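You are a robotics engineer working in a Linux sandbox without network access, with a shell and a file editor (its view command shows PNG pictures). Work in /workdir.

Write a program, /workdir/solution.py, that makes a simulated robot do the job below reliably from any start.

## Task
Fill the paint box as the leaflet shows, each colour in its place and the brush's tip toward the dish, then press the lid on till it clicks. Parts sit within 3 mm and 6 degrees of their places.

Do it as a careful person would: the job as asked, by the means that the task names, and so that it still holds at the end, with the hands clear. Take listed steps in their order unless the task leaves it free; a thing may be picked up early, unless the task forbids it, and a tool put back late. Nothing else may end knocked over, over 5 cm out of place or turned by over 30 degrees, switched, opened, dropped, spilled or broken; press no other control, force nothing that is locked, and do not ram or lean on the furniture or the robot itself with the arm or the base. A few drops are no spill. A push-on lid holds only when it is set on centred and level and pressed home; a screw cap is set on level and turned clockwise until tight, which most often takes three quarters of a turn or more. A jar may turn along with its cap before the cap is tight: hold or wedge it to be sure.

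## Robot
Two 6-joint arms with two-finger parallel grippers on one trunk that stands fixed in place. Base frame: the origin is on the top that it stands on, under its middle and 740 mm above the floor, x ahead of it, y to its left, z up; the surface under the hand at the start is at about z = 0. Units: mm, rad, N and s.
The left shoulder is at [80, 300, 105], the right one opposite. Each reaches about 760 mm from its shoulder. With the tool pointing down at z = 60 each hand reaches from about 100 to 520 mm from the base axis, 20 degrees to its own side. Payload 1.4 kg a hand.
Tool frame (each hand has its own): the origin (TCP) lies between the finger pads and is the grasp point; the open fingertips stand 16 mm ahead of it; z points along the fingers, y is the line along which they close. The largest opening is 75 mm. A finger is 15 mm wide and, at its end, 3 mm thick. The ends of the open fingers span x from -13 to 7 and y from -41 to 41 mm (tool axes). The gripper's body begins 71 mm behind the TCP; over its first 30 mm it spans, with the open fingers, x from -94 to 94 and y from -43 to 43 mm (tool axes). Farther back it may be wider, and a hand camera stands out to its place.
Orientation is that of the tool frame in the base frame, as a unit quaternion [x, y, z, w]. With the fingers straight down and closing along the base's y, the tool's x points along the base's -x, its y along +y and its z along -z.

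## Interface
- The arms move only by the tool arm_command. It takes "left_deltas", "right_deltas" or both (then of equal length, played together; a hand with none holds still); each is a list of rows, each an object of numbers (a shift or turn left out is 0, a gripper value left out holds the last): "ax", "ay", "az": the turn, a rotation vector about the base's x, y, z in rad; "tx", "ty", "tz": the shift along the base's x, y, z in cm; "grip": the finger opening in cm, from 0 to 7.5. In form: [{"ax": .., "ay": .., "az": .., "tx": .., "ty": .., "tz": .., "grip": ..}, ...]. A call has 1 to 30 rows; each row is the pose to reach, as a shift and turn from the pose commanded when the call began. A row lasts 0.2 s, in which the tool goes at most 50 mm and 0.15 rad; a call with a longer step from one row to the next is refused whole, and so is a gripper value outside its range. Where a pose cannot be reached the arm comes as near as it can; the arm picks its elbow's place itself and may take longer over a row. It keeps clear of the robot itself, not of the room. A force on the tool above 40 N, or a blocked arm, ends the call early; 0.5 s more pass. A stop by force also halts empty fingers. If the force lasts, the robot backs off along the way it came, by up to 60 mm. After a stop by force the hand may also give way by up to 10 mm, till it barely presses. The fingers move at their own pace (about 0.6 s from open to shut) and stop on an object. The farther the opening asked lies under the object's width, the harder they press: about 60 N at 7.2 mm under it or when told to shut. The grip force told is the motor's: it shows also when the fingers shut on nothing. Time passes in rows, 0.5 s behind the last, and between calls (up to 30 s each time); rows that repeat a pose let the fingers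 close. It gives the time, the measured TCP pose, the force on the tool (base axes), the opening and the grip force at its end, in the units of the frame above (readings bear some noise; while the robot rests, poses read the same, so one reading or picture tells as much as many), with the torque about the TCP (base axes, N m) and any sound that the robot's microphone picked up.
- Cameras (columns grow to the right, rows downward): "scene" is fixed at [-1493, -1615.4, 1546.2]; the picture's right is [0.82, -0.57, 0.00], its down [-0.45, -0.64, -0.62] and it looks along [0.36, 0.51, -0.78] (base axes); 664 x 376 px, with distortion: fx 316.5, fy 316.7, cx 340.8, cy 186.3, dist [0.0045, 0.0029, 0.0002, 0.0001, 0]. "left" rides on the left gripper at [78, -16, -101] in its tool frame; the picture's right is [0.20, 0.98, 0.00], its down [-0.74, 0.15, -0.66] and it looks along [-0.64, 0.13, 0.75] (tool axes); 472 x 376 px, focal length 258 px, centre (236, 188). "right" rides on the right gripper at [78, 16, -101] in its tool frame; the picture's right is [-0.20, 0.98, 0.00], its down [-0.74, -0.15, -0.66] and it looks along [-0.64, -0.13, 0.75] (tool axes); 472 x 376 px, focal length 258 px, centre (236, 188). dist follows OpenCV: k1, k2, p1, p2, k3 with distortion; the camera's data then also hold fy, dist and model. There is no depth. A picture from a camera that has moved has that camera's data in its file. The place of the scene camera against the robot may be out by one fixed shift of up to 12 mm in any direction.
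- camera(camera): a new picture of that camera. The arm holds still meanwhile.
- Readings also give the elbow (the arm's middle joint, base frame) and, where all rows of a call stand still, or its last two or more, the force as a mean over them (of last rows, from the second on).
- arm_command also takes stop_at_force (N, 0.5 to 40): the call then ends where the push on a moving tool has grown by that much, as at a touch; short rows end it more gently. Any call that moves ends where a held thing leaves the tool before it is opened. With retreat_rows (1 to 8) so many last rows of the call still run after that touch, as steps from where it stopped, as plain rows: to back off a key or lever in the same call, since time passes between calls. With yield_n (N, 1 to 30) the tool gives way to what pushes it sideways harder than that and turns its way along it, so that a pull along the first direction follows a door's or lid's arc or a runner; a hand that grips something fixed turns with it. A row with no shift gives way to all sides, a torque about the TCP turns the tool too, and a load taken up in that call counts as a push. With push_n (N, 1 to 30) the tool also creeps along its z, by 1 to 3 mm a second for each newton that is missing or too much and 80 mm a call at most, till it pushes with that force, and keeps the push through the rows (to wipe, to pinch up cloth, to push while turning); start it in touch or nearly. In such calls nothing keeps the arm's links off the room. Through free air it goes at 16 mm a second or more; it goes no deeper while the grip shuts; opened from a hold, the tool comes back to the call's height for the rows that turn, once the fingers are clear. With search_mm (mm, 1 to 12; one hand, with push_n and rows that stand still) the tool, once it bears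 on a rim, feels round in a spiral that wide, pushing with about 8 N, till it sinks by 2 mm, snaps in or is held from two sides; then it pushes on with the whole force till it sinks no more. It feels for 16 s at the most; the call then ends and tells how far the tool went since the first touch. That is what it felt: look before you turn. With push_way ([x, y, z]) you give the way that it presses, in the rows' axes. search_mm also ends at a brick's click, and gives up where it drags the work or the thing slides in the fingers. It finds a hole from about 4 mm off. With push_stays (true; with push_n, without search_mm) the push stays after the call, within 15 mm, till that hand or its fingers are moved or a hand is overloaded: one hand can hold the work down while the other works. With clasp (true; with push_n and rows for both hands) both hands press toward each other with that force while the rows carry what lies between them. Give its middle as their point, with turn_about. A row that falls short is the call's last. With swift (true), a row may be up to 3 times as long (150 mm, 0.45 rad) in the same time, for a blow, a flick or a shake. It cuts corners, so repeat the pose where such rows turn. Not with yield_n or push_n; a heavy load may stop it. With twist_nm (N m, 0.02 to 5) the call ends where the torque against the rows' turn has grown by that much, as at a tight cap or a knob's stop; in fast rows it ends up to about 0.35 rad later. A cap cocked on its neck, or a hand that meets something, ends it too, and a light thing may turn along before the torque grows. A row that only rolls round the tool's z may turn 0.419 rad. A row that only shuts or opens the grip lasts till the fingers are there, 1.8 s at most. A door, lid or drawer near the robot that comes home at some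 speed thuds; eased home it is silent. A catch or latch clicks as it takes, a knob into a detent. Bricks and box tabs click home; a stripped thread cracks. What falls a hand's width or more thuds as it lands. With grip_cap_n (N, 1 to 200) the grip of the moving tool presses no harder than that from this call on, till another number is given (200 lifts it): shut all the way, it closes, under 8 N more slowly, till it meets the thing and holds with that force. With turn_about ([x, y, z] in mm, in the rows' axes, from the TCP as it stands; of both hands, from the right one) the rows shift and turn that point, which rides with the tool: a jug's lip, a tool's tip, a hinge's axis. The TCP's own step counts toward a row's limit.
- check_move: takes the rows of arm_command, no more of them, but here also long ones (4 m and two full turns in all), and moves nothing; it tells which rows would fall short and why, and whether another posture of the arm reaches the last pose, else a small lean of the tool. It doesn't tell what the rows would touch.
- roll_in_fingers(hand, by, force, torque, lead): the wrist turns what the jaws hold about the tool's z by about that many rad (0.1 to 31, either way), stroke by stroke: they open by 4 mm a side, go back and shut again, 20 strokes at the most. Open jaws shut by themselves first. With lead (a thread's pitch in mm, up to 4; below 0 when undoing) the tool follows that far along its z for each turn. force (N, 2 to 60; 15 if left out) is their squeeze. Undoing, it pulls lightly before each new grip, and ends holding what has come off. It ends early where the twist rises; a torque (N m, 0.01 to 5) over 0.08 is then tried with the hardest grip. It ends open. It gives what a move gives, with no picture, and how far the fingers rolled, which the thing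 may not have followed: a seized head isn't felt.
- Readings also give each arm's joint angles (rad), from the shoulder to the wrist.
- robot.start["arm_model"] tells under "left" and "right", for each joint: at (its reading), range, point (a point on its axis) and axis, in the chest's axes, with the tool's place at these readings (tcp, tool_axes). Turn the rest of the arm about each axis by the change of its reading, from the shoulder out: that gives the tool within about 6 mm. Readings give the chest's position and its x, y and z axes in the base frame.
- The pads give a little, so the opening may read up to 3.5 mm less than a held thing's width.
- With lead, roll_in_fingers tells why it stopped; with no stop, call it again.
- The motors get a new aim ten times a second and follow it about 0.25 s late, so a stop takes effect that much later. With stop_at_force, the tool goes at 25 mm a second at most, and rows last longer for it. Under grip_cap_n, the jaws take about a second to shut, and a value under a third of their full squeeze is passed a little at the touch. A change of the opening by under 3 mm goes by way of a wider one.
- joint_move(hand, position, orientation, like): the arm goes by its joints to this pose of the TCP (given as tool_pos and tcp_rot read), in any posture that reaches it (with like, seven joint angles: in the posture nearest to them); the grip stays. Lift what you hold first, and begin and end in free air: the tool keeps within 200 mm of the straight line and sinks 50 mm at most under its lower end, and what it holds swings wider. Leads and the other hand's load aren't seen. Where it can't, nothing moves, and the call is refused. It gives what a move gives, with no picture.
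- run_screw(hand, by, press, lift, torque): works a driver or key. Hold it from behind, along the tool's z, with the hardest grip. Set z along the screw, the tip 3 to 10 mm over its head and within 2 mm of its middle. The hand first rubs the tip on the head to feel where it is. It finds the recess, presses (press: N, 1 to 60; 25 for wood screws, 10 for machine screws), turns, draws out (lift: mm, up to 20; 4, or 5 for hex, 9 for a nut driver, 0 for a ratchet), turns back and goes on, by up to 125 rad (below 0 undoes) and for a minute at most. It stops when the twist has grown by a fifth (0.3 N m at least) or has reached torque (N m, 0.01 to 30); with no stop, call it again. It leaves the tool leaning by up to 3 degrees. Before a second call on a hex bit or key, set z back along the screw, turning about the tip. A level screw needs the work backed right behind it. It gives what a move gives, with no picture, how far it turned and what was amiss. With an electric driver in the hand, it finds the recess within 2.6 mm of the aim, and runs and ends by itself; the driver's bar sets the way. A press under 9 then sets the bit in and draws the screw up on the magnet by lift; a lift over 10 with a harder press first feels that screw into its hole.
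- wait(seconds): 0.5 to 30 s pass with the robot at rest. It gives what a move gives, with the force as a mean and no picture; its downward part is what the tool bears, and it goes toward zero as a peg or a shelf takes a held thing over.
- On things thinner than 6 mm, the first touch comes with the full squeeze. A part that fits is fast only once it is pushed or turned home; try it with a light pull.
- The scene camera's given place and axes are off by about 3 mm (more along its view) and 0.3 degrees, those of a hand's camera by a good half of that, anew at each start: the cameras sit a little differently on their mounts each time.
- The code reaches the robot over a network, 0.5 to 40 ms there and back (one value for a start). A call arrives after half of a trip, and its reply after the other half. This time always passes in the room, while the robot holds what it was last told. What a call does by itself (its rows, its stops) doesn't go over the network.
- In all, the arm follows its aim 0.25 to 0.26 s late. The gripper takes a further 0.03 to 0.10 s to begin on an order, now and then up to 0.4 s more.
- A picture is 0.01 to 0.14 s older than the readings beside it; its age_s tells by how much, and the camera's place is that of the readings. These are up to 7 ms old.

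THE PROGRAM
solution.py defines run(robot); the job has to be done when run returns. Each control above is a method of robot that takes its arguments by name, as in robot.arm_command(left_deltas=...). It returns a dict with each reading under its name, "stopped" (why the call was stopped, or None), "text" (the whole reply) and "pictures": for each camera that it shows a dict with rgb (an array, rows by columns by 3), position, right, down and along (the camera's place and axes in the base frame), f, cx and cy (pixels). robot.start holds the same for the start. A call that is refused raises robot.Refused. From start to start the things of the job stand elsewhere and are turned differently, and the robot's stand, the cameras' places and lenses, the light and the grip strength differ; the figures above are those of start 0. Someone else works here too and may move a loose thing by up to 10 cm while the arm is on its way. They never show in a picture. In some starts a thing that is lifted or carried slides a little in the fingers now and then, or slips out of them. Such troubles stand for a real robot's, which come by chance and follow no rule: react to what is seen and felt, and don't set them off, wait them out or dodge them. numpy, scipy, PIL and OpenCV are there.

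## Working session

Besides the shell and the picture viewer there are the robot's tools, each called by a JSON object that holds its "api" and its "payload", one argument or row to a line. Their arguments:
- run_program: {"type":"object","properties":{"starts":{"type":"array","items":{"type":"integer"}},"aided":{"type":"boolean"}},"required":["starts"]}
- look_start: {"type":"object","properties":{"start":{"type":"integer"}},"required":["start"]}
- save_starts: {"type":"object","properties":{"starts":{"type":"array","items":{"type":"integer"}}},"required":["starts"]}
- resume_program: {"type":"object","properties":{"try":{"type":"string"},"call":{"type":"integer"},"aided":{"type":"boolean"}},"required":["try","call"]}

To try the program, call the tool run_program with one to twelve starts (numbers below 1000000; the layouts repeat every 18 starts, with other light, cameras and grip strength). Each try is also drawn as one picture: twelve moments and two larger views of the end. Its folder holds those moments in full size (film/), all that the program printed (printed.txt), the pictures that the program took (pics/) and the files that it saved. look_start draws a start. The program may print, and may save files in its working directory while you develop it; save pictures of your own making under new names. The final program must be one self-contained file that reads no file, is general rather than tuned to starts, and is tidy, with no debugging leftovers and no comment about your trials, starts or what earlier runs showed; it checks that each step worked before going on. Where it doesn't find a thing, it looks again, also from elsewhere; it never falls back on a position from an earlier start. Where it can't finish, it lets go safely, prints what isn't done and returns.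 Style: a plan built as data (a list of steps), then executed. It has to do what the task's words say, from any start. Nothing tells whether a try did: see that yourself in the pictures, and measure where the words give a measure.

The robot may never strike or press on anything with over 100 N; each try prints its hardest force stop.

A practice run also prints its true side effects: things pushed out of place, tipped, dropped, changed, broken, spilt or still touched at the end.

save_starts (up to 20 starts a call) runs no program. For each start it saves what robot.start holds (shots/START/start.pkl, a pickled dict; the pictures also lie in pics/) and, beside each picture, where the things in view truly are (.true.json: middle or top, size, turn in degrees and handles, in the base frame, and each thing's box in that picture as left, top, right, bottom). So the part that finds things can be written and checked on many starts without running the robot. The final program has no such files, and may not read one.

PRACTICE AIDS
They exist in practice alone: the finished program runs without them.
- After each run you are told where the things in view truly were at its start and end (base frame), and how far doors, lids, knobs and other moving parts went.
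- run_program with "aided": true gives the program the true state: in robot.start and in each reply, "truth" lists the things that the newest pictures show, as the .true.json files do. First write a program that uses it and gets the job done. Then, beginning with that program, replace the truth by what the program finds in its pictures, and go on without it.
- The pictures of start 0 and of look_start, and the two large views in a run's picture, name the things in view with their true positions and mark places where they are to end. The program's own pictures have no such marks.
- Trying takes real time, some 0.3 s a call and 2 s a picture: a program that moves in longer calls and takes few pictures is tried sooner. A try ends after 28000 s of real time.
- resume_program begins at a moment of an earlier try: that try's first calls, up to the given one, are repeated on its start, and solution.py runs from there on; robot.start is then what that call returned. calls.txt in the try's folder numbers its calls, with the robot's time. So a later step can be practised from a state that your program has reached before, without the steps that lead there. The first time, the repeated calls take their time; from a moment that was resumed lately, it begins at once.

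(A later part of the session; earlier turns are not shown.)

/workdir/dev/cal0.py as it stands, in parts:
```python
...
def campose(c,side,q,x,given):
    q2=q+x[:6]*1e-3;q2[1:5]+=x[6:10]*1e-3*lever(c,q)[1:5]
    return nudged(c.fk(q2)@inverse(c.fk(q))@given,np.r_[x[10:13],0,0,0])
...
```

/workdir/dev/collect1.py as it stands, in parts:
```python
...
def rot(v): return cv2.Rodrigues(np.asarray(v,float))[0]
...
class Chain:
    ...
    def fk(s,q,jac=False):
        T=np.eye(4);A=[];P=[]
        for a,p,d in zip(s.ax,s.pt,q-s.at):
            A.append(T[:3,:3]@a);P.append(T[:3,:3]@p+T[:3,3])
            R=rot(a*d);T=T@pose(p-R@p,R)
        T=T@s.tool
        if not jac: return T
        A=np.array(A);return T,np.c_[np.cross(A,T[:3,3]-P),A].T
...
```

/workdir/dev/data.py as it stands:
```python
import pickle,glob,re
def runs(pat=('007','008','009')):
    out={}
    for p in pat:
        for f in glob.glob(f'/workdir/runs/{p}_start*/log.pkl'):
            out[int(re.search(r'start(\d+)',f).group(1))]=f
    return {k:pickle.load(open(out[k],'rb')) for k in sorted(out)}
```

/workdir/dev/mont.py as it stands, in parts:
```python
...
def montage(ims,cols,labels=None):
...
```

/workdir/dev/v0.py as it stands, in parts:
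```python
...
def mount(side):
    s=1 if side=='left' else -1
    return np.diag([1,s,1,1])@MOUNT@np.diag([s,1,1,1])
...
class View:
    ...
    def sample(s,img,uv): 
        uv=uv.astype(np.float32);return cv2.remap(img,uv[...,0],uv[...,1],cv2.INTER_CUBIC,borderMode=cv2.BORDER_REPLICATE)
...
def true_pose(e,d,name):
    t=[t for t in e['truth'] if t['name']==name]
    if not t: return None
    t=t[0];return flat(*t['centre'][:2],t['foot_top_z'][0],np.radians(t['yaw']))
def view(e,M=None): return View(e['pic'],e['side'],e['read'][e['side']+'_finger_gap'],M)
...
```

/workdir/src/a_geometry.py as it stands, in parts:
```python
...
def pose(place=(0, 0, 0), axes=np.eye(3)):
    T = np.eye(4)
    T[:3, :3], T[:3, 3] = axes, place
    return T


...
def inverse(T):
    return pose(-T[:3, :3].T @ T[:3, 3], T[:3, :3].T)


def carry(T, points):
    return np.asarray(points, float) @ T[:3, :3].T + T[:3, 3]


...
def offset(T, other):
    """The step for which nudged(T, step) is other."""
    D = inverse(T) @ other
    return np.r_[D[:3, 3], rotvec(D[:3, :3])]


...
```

View /tmp/a.png

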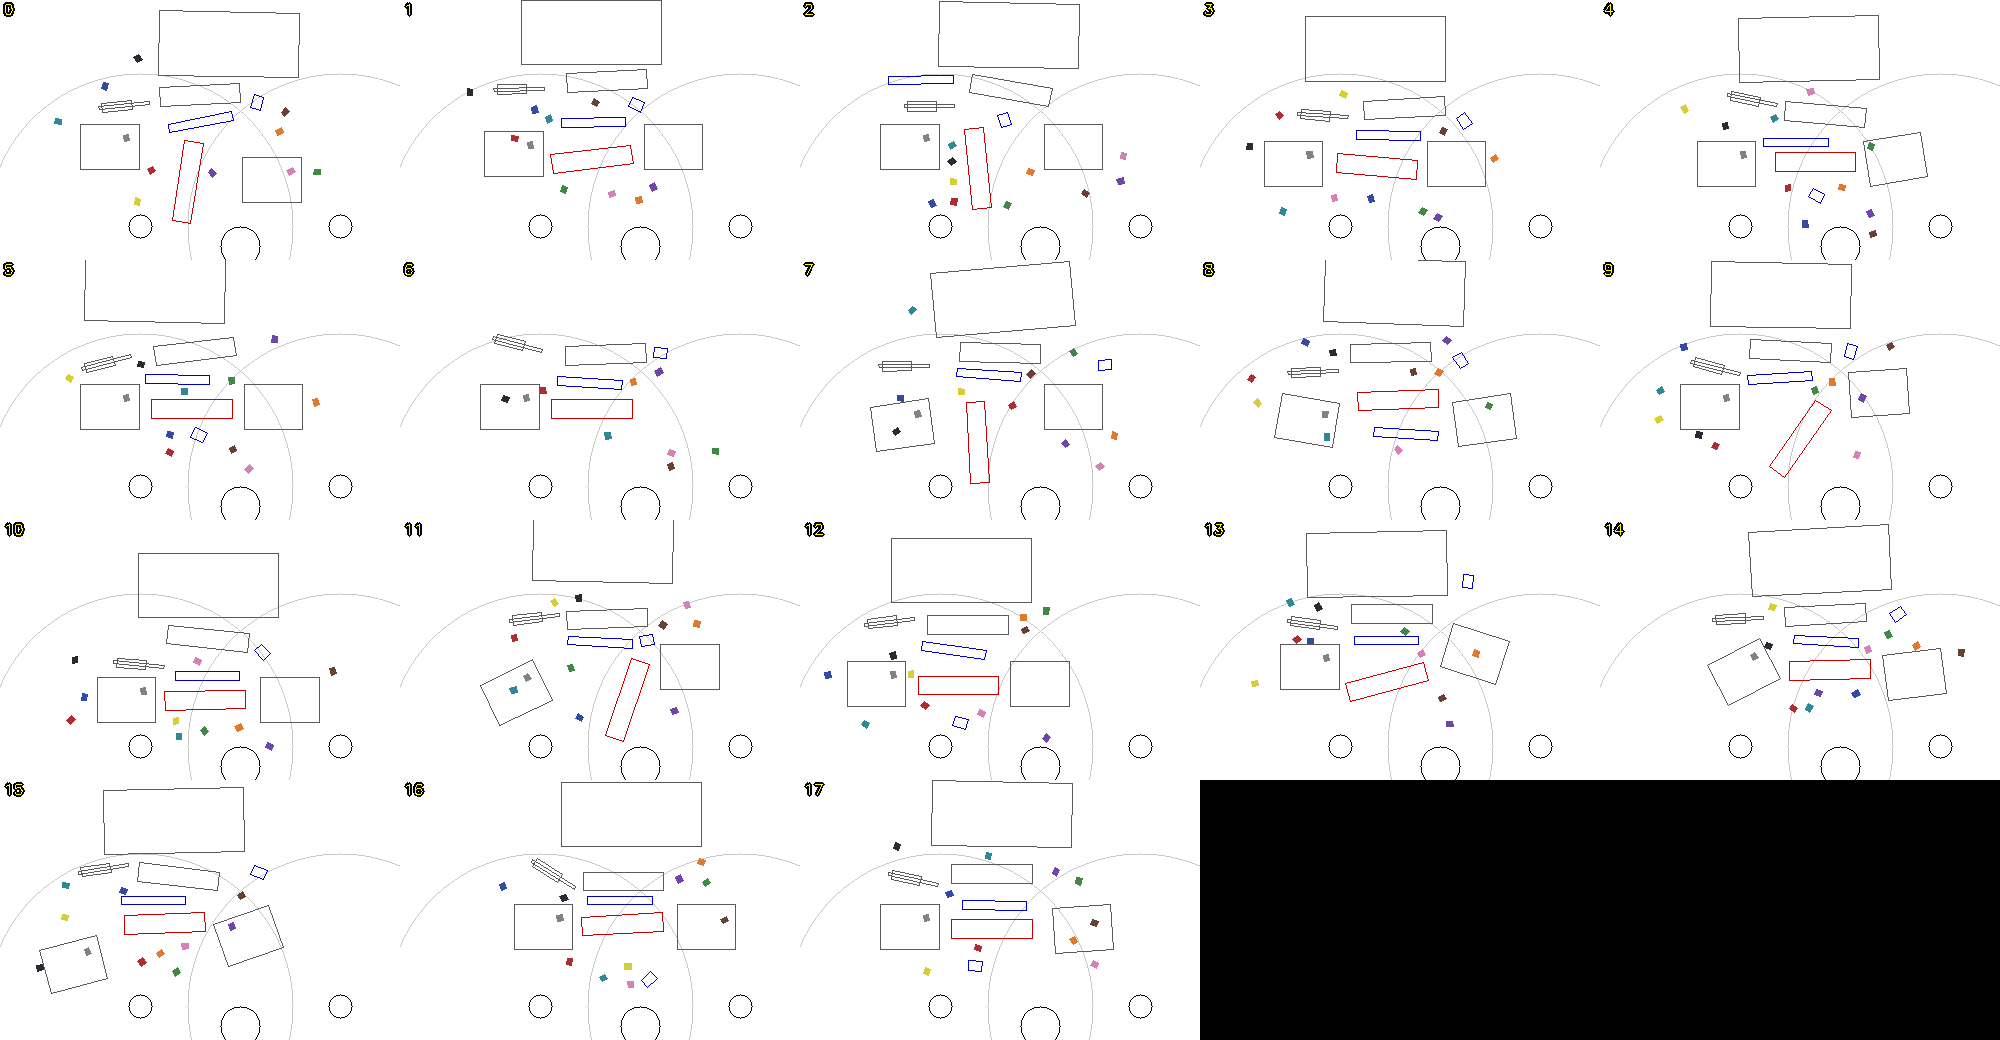

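View /tmp/b.png

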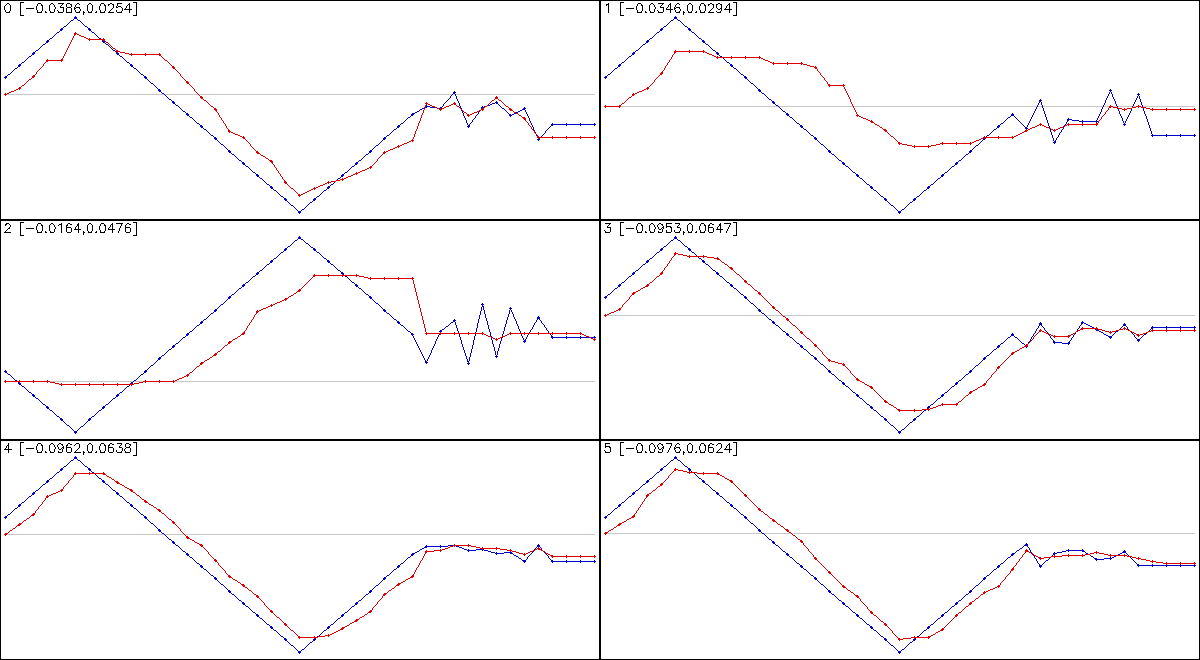

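```bash
cd /workdir && cat > /tmp/m.py <<'E'
import sys;sys.path.insert(0,'/workdir/dev')
from cal0 import *
D=runs();CAL=pickle.load(open('/workdir/dev/cal0.pkl','rb'))
def cam_of(s,e,v):
    c=Chain(D[s]['start'],e['side']);return campose(c,e['side'],np.array(e['read'][e['side']+'_joint angles'])[J],CAL[s,e['side']],v.given)
def rect(v,T,xs,ys,z):
    g=np.stack(list(np.meshgrid(xs,ys))+[np.full((len(ys),len(xs)),z)],-1)
    return np.clip(v.sample(v.rgb,v.pix(carry(T,g))),0,255).astype(np.uint8)[...,::-1]
A=[];B=[];C=[]
for s,d in D.items():
    for e in d['log']:
        if e['tag']=='mixing dish' and len(A)<10 and true_pose(e,d,'mixing dish') is not None:
            v=view(e);u=v.pix(carry(inverse(cam_of(s,e,v))@true_pose(e,d,'mixing dish'),[0,0,8])).astype(int)
            A.append(cv2.resize(e['pic']['rgb'][u[1]-55:u[1]+55,u[0]-55:u[0]+55,::-1][::-1,::-1],None,fx=3,fy=3,interpolation=cv2.INTER_CUBIC))
        if e['tag']=='paint brush' and len(B)<6 and s%2:
            v=view(e);B.append(rect(v,inverse(cam_of(s,e,v))@true_pose(e,d,'paint brush'),np.arange(-100,100,.25),np.arange(-20,20,.25),13.5))
        if e['tag']=='leaf' and len(C)<3 and s>1:
            v=view(e);T=true_pose(e,d,'paint box leaflet')@pose([0,-96,0],rot(X*np.radians(60)))
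            C.append(rect(v,inverse(cam_of(s,e,v))@T,np.arange(-250,250,1.),np.arange(340,-30,-1.),0))
            print([t for t in e['truth'] if 'leaflet' in t['name']])
ims=[montage(A,5),montage(B,2),montage(C,3)];w=max(i.shape[1] for i in ims)
cv2.imwrite('/tmp/a.png',np.vstack([np.pad(i,((0,0),(0,w-i.shape[1]),(0,0))) for i in ims]))
E
python3 /tmp/m.py
```

```text
[{'name': 'paint box leaflet', 'centre': [634.0, 92.0, 133.0], 'size': [420.0, 193.0, 265.0], 'yaw': -91.0, 'tilt': 0, 'foot_top_z': [0.0, 265.0]}]
[{'name': 'paint box leaflet', 'centre': [593.0, 195.0, 133.0], 'size': [420.0, 193.0, 265.0], 'yaw': -90.0, 'tilt': 0, 'foot_top_z': [0.0, 265.0]}]
[{'name': 'paint box leaflet', 'centre': [593.0, 92.0, 133.0], 'size': [420.0, 193.0, 265.0], 'yaw': -89.0, 'tilt': 0, 'foot_top_z': [0.0, 265.0]}]
```

View /tmp/a.png

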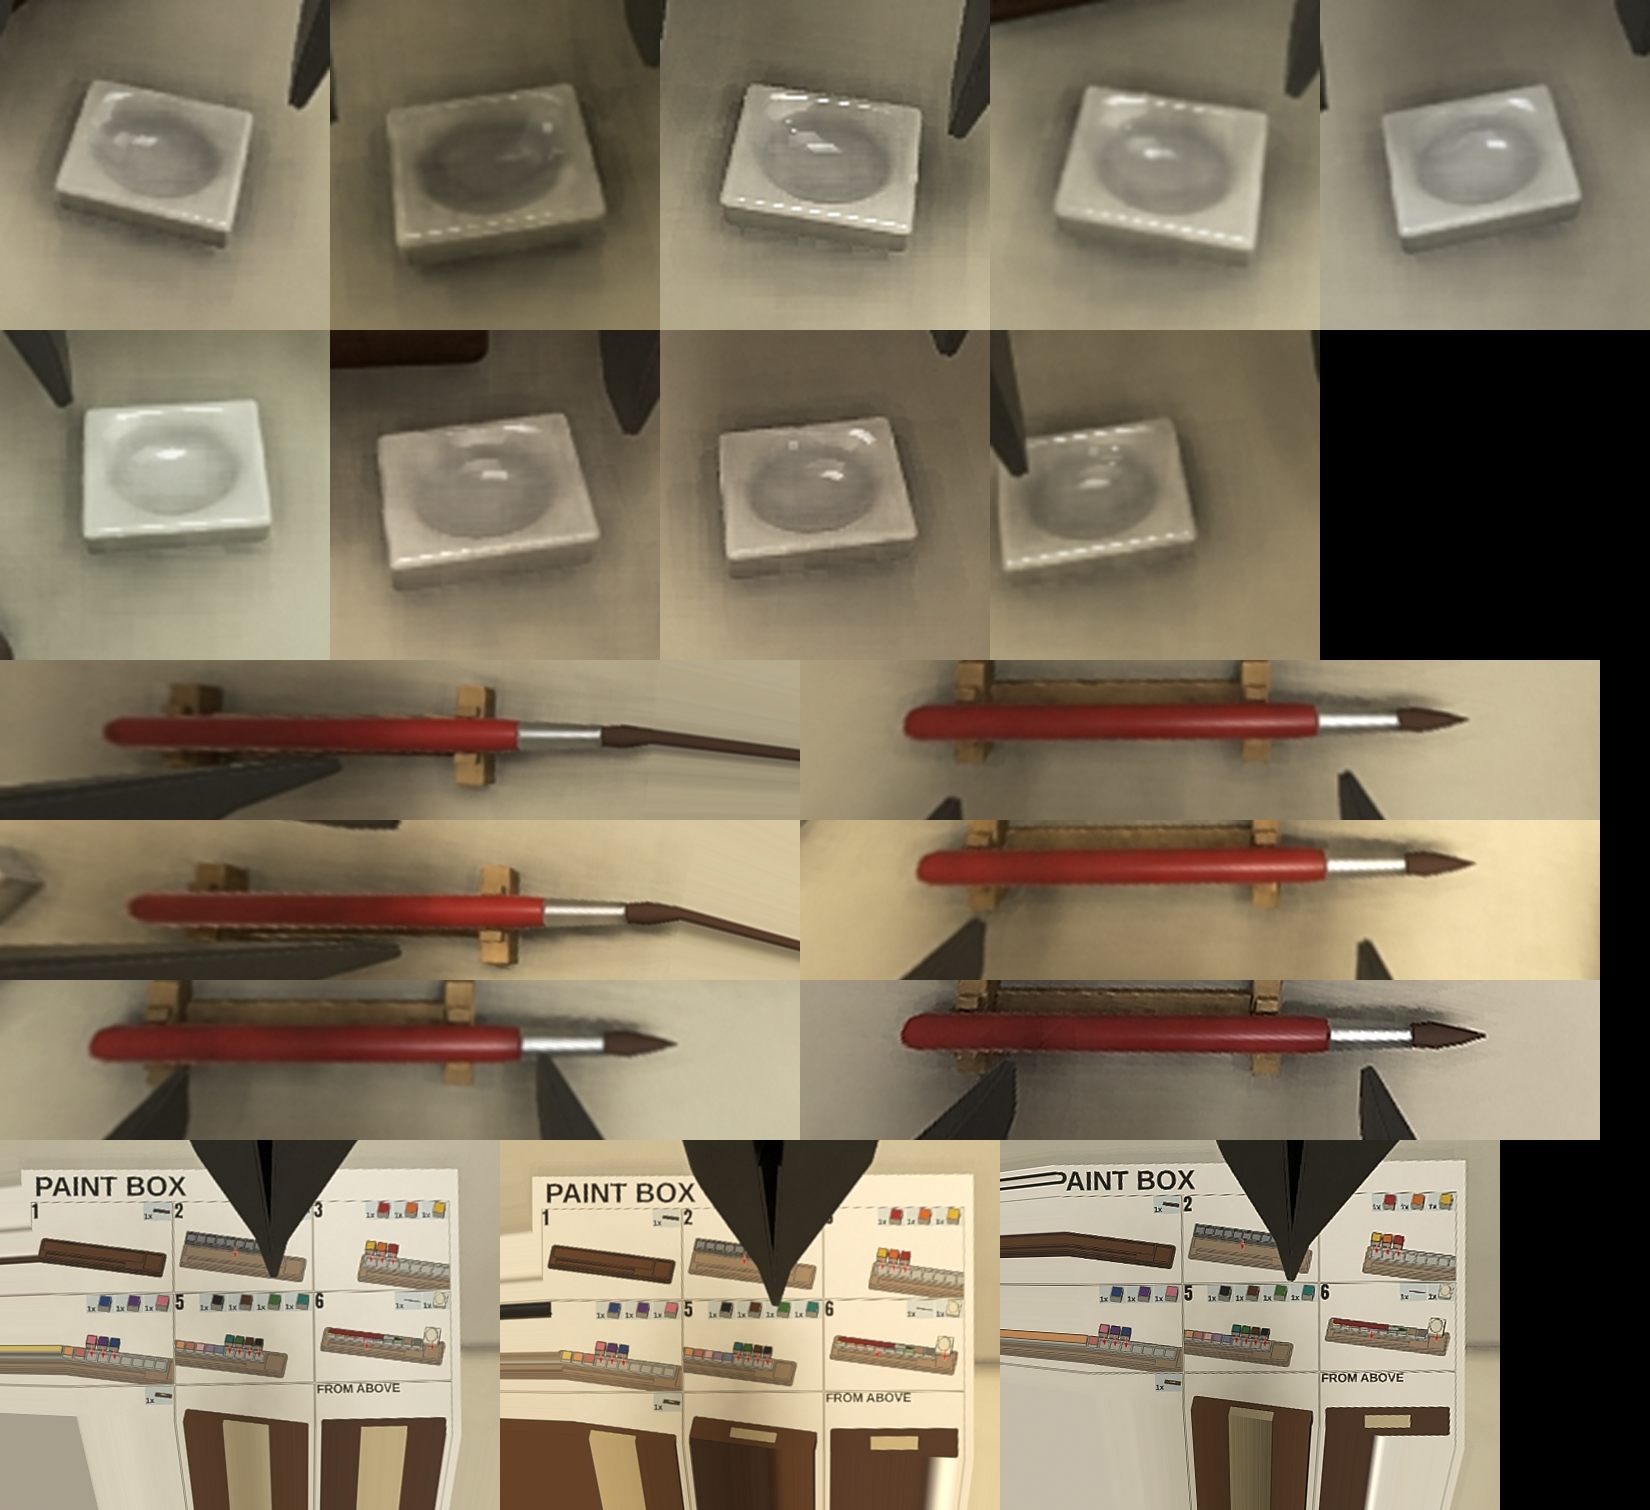

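```bash
cd /workdir && cat > /tmp/m.py <<'E'
import sys;sys.path.insert(0,'/workdir/dev')
from cal0 import *
np.set_printoptions(precision=3)
d=runs(('010',))[13]
for m in d['mov'][-4:]: print({k[5:]:v for k,v in m['read'].items() if k.startswith('left') and k[5:] in('tool_pos','tcp_rot','joint angles','finger_gap')})
for e in d['log'][-3:]: print({k:v for k,v in e['pic'].items() if k!='rgb'})
c=Chain(d['start'],'left')
E=[]
for e in d['log']:
    r=e['read'];T=pose(r['left_tool_pos'],Rotation.from_quat(r['left_tcp_rot']).as_matrix());v=view(e)
    E.append(np.r_[offset(T,c.fk(np.array(r['left_joint angles'])[J])),offset(T@mount('left'),v.given)]*([1,1,1,1e3,1e3,1e3]*2))
E=np.array(E);print(E.mean(0),E.std(0),sep='\n')
D=runs()
for side in('left','right'):
  E=[]
  for s,d in D.items():
    c=Chain(d['start'],side);F=[]
    for e in d['log']:
        if e['side']!=side: continue
        r=e['read'];T=pose(r[side+'_tool_pos'],Rotation.from_quat(r[side+'_tcp_rot']).as_matrix());p=e['pic']
        g=pose(p['position'],Rotation.from_matrix(np.c_[p['right'],p['down'],p['along']]).as_matrix())
        F.append(np.r_[offset(T,c.fk(np.array(r[side+'_joint angles'])[J])),offset(T@mount(side),g),p['f'],p['cx'],p['cy']]*([1,1,1,1e3,1e3,1e3]*2+[1]*3))
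    E.append(np.mean(F,0))
  print(side,np.mean(E,0),np.std(E,0),np.std(F,0),sep='\n')
ims=[]
for e in (dict(pic=D[3]['start']['pictures']['right'],side='right',read=D[3]['start']),D[3]['log'][0]):
    v=view(e);im=cv2.resize((255*(v.rgb[...,::-1]/255)**.5).astype(np.uint8),None,fx=3,fy=3,interpolation=cv2.INTER_CUBIC)
    g=e['read']['right_finger_gap']/2
    for k in(1,-1):
        for p in [(7,0,14.5),(7,1.5,14.5),(-7,0,14.5),(7,6.7,-14.5),(7,22,-52),(-27,0,-15),(7,0,-14.5)]:
            u=v.pix(carry(inverse(mount('right')),(np.array(p)+[0,g,0])*[1,k,1]));cv2.circle(im,tuple(((u+.5)*3-.5).round().astype(int)),2,(0,0,255),-1)
    ims.append(im[::-1,::-1][:780])
cv2.imwrite('/tmp/a.png',np.hstack([ims[0],ims[1][:,400:1000]]))
E
python3 /tmp/m.py
```

```text
{'tool_pos': [254.3, 141.8, 59.6], 'tcp_rot': [0.609, 0.793, -0.001, -0.003], 'finger_gap': 24.5, 'joint angles': [0.771, 0.098, 0.0, 1.986, 1.063, 1.569, -0.536]}
{'tool_pos': [254.4, 141.8, 59.7], 'tcp_rot': [0.608, 0.794, -0.001, -0.003], 'finger_gap': 24.5, 'joint angles': [0.771, 0.098, 0.0, 1.986, 1.063, 1.569, -0.538]}
{'tool_pos': [254.5, 141.7, 59.8], 'tcp_rot': [0.608, 0.794, -0.001, -0.003], 'finger_gap': 24.5, 'joint angles': [0.771, 0.098, 0.0, 1.986, 1.063, 1.569, -0.538]}
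{'tool_pos': [254.4, 141.5, 60.0], 'tcp_rot': [0.609, 0.793, -0.001, -0.003], 'finger_gap': 24.5, 'joint angles': [0.771, 0.098, 0.0, 1.984, 1.063, 1.569, -0.538]}
{'position': array([219.7, 212.2, 161.2]), 'right': array([ 0.893,  0.451, -0.002]), 'down': array([ 0.342, -0.675,  0.654]), 'along': array([ 0.293, -0.584, -0.757]), 'f': 257.8, 'cx': 236.0, 'cy': 188.0, 'age_s': 0.049}
{'position': array([219.8, 212.2, 161.3]), 'right': array([ 0.893,  0.451, -0.002]), 'down': array([ 0.342, -0.675,  0.654]), 'along': array([ 0.293, -0.585, -0.756]), 'f': 257.8, 'cx': 236.0, 'cy': 188.0, 'age_s': 0.033}
{'position': array([219.7, 212. , 161.4]), 'right': array([ 0.893,  0.45 , -0.002]), 'down': array([ 0.342, -0.675,  0.654]), 'along': array([ 0.293, -0.585, -0.756]), 'f': 257.8, 'cx': 236.0, 'cy': 188.0, 'age_s': 0.037}
[ 0.03   0.057 -0.061 -0.119 -0.061  0.125  0.33   0.304 -0.113 -0.391  0.664  0.248]
[0.212 0.206 0.192 0.918 1.237 1.267 0.2   0.143 0.136 0.782 0.857 0.862]
left
[ -0.003   0.013  -0.01   -0.027  -0.009   0.018  -0.022   0.037  -0.286   0.007  -0.006  -0.078 257.8   236.    188.   ]
[0.062 0.049 0.05  0.196 0.207 0.22  0.091 0.089 0.133 0.245 0.37  0.762 0.    0.    0.   ]
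[0.241 0.312 0.221 1.338 1.343 1.166 0.353 0.372 0.151 1.203 0.945 0.907 0.    0.    0.   ]
right
[ -0.004   0.007   0.005  -0.034  -0.081  -0.052   0.013  -0.07    0.149  -0.136   0.065  -0.202 257.8   236.    188.   ]
[0.089 0.069 0.09  0.398 0.322 0.365 0.088 0.181 0.085 0.549 0.377 0.805 0.    0.    0.   ]
[0.203 0.115 0.214 1.431 0.828 1.402 0.241 0.286 0.099 0.816 0.624 0.939 0.    0.    0.   ]
```

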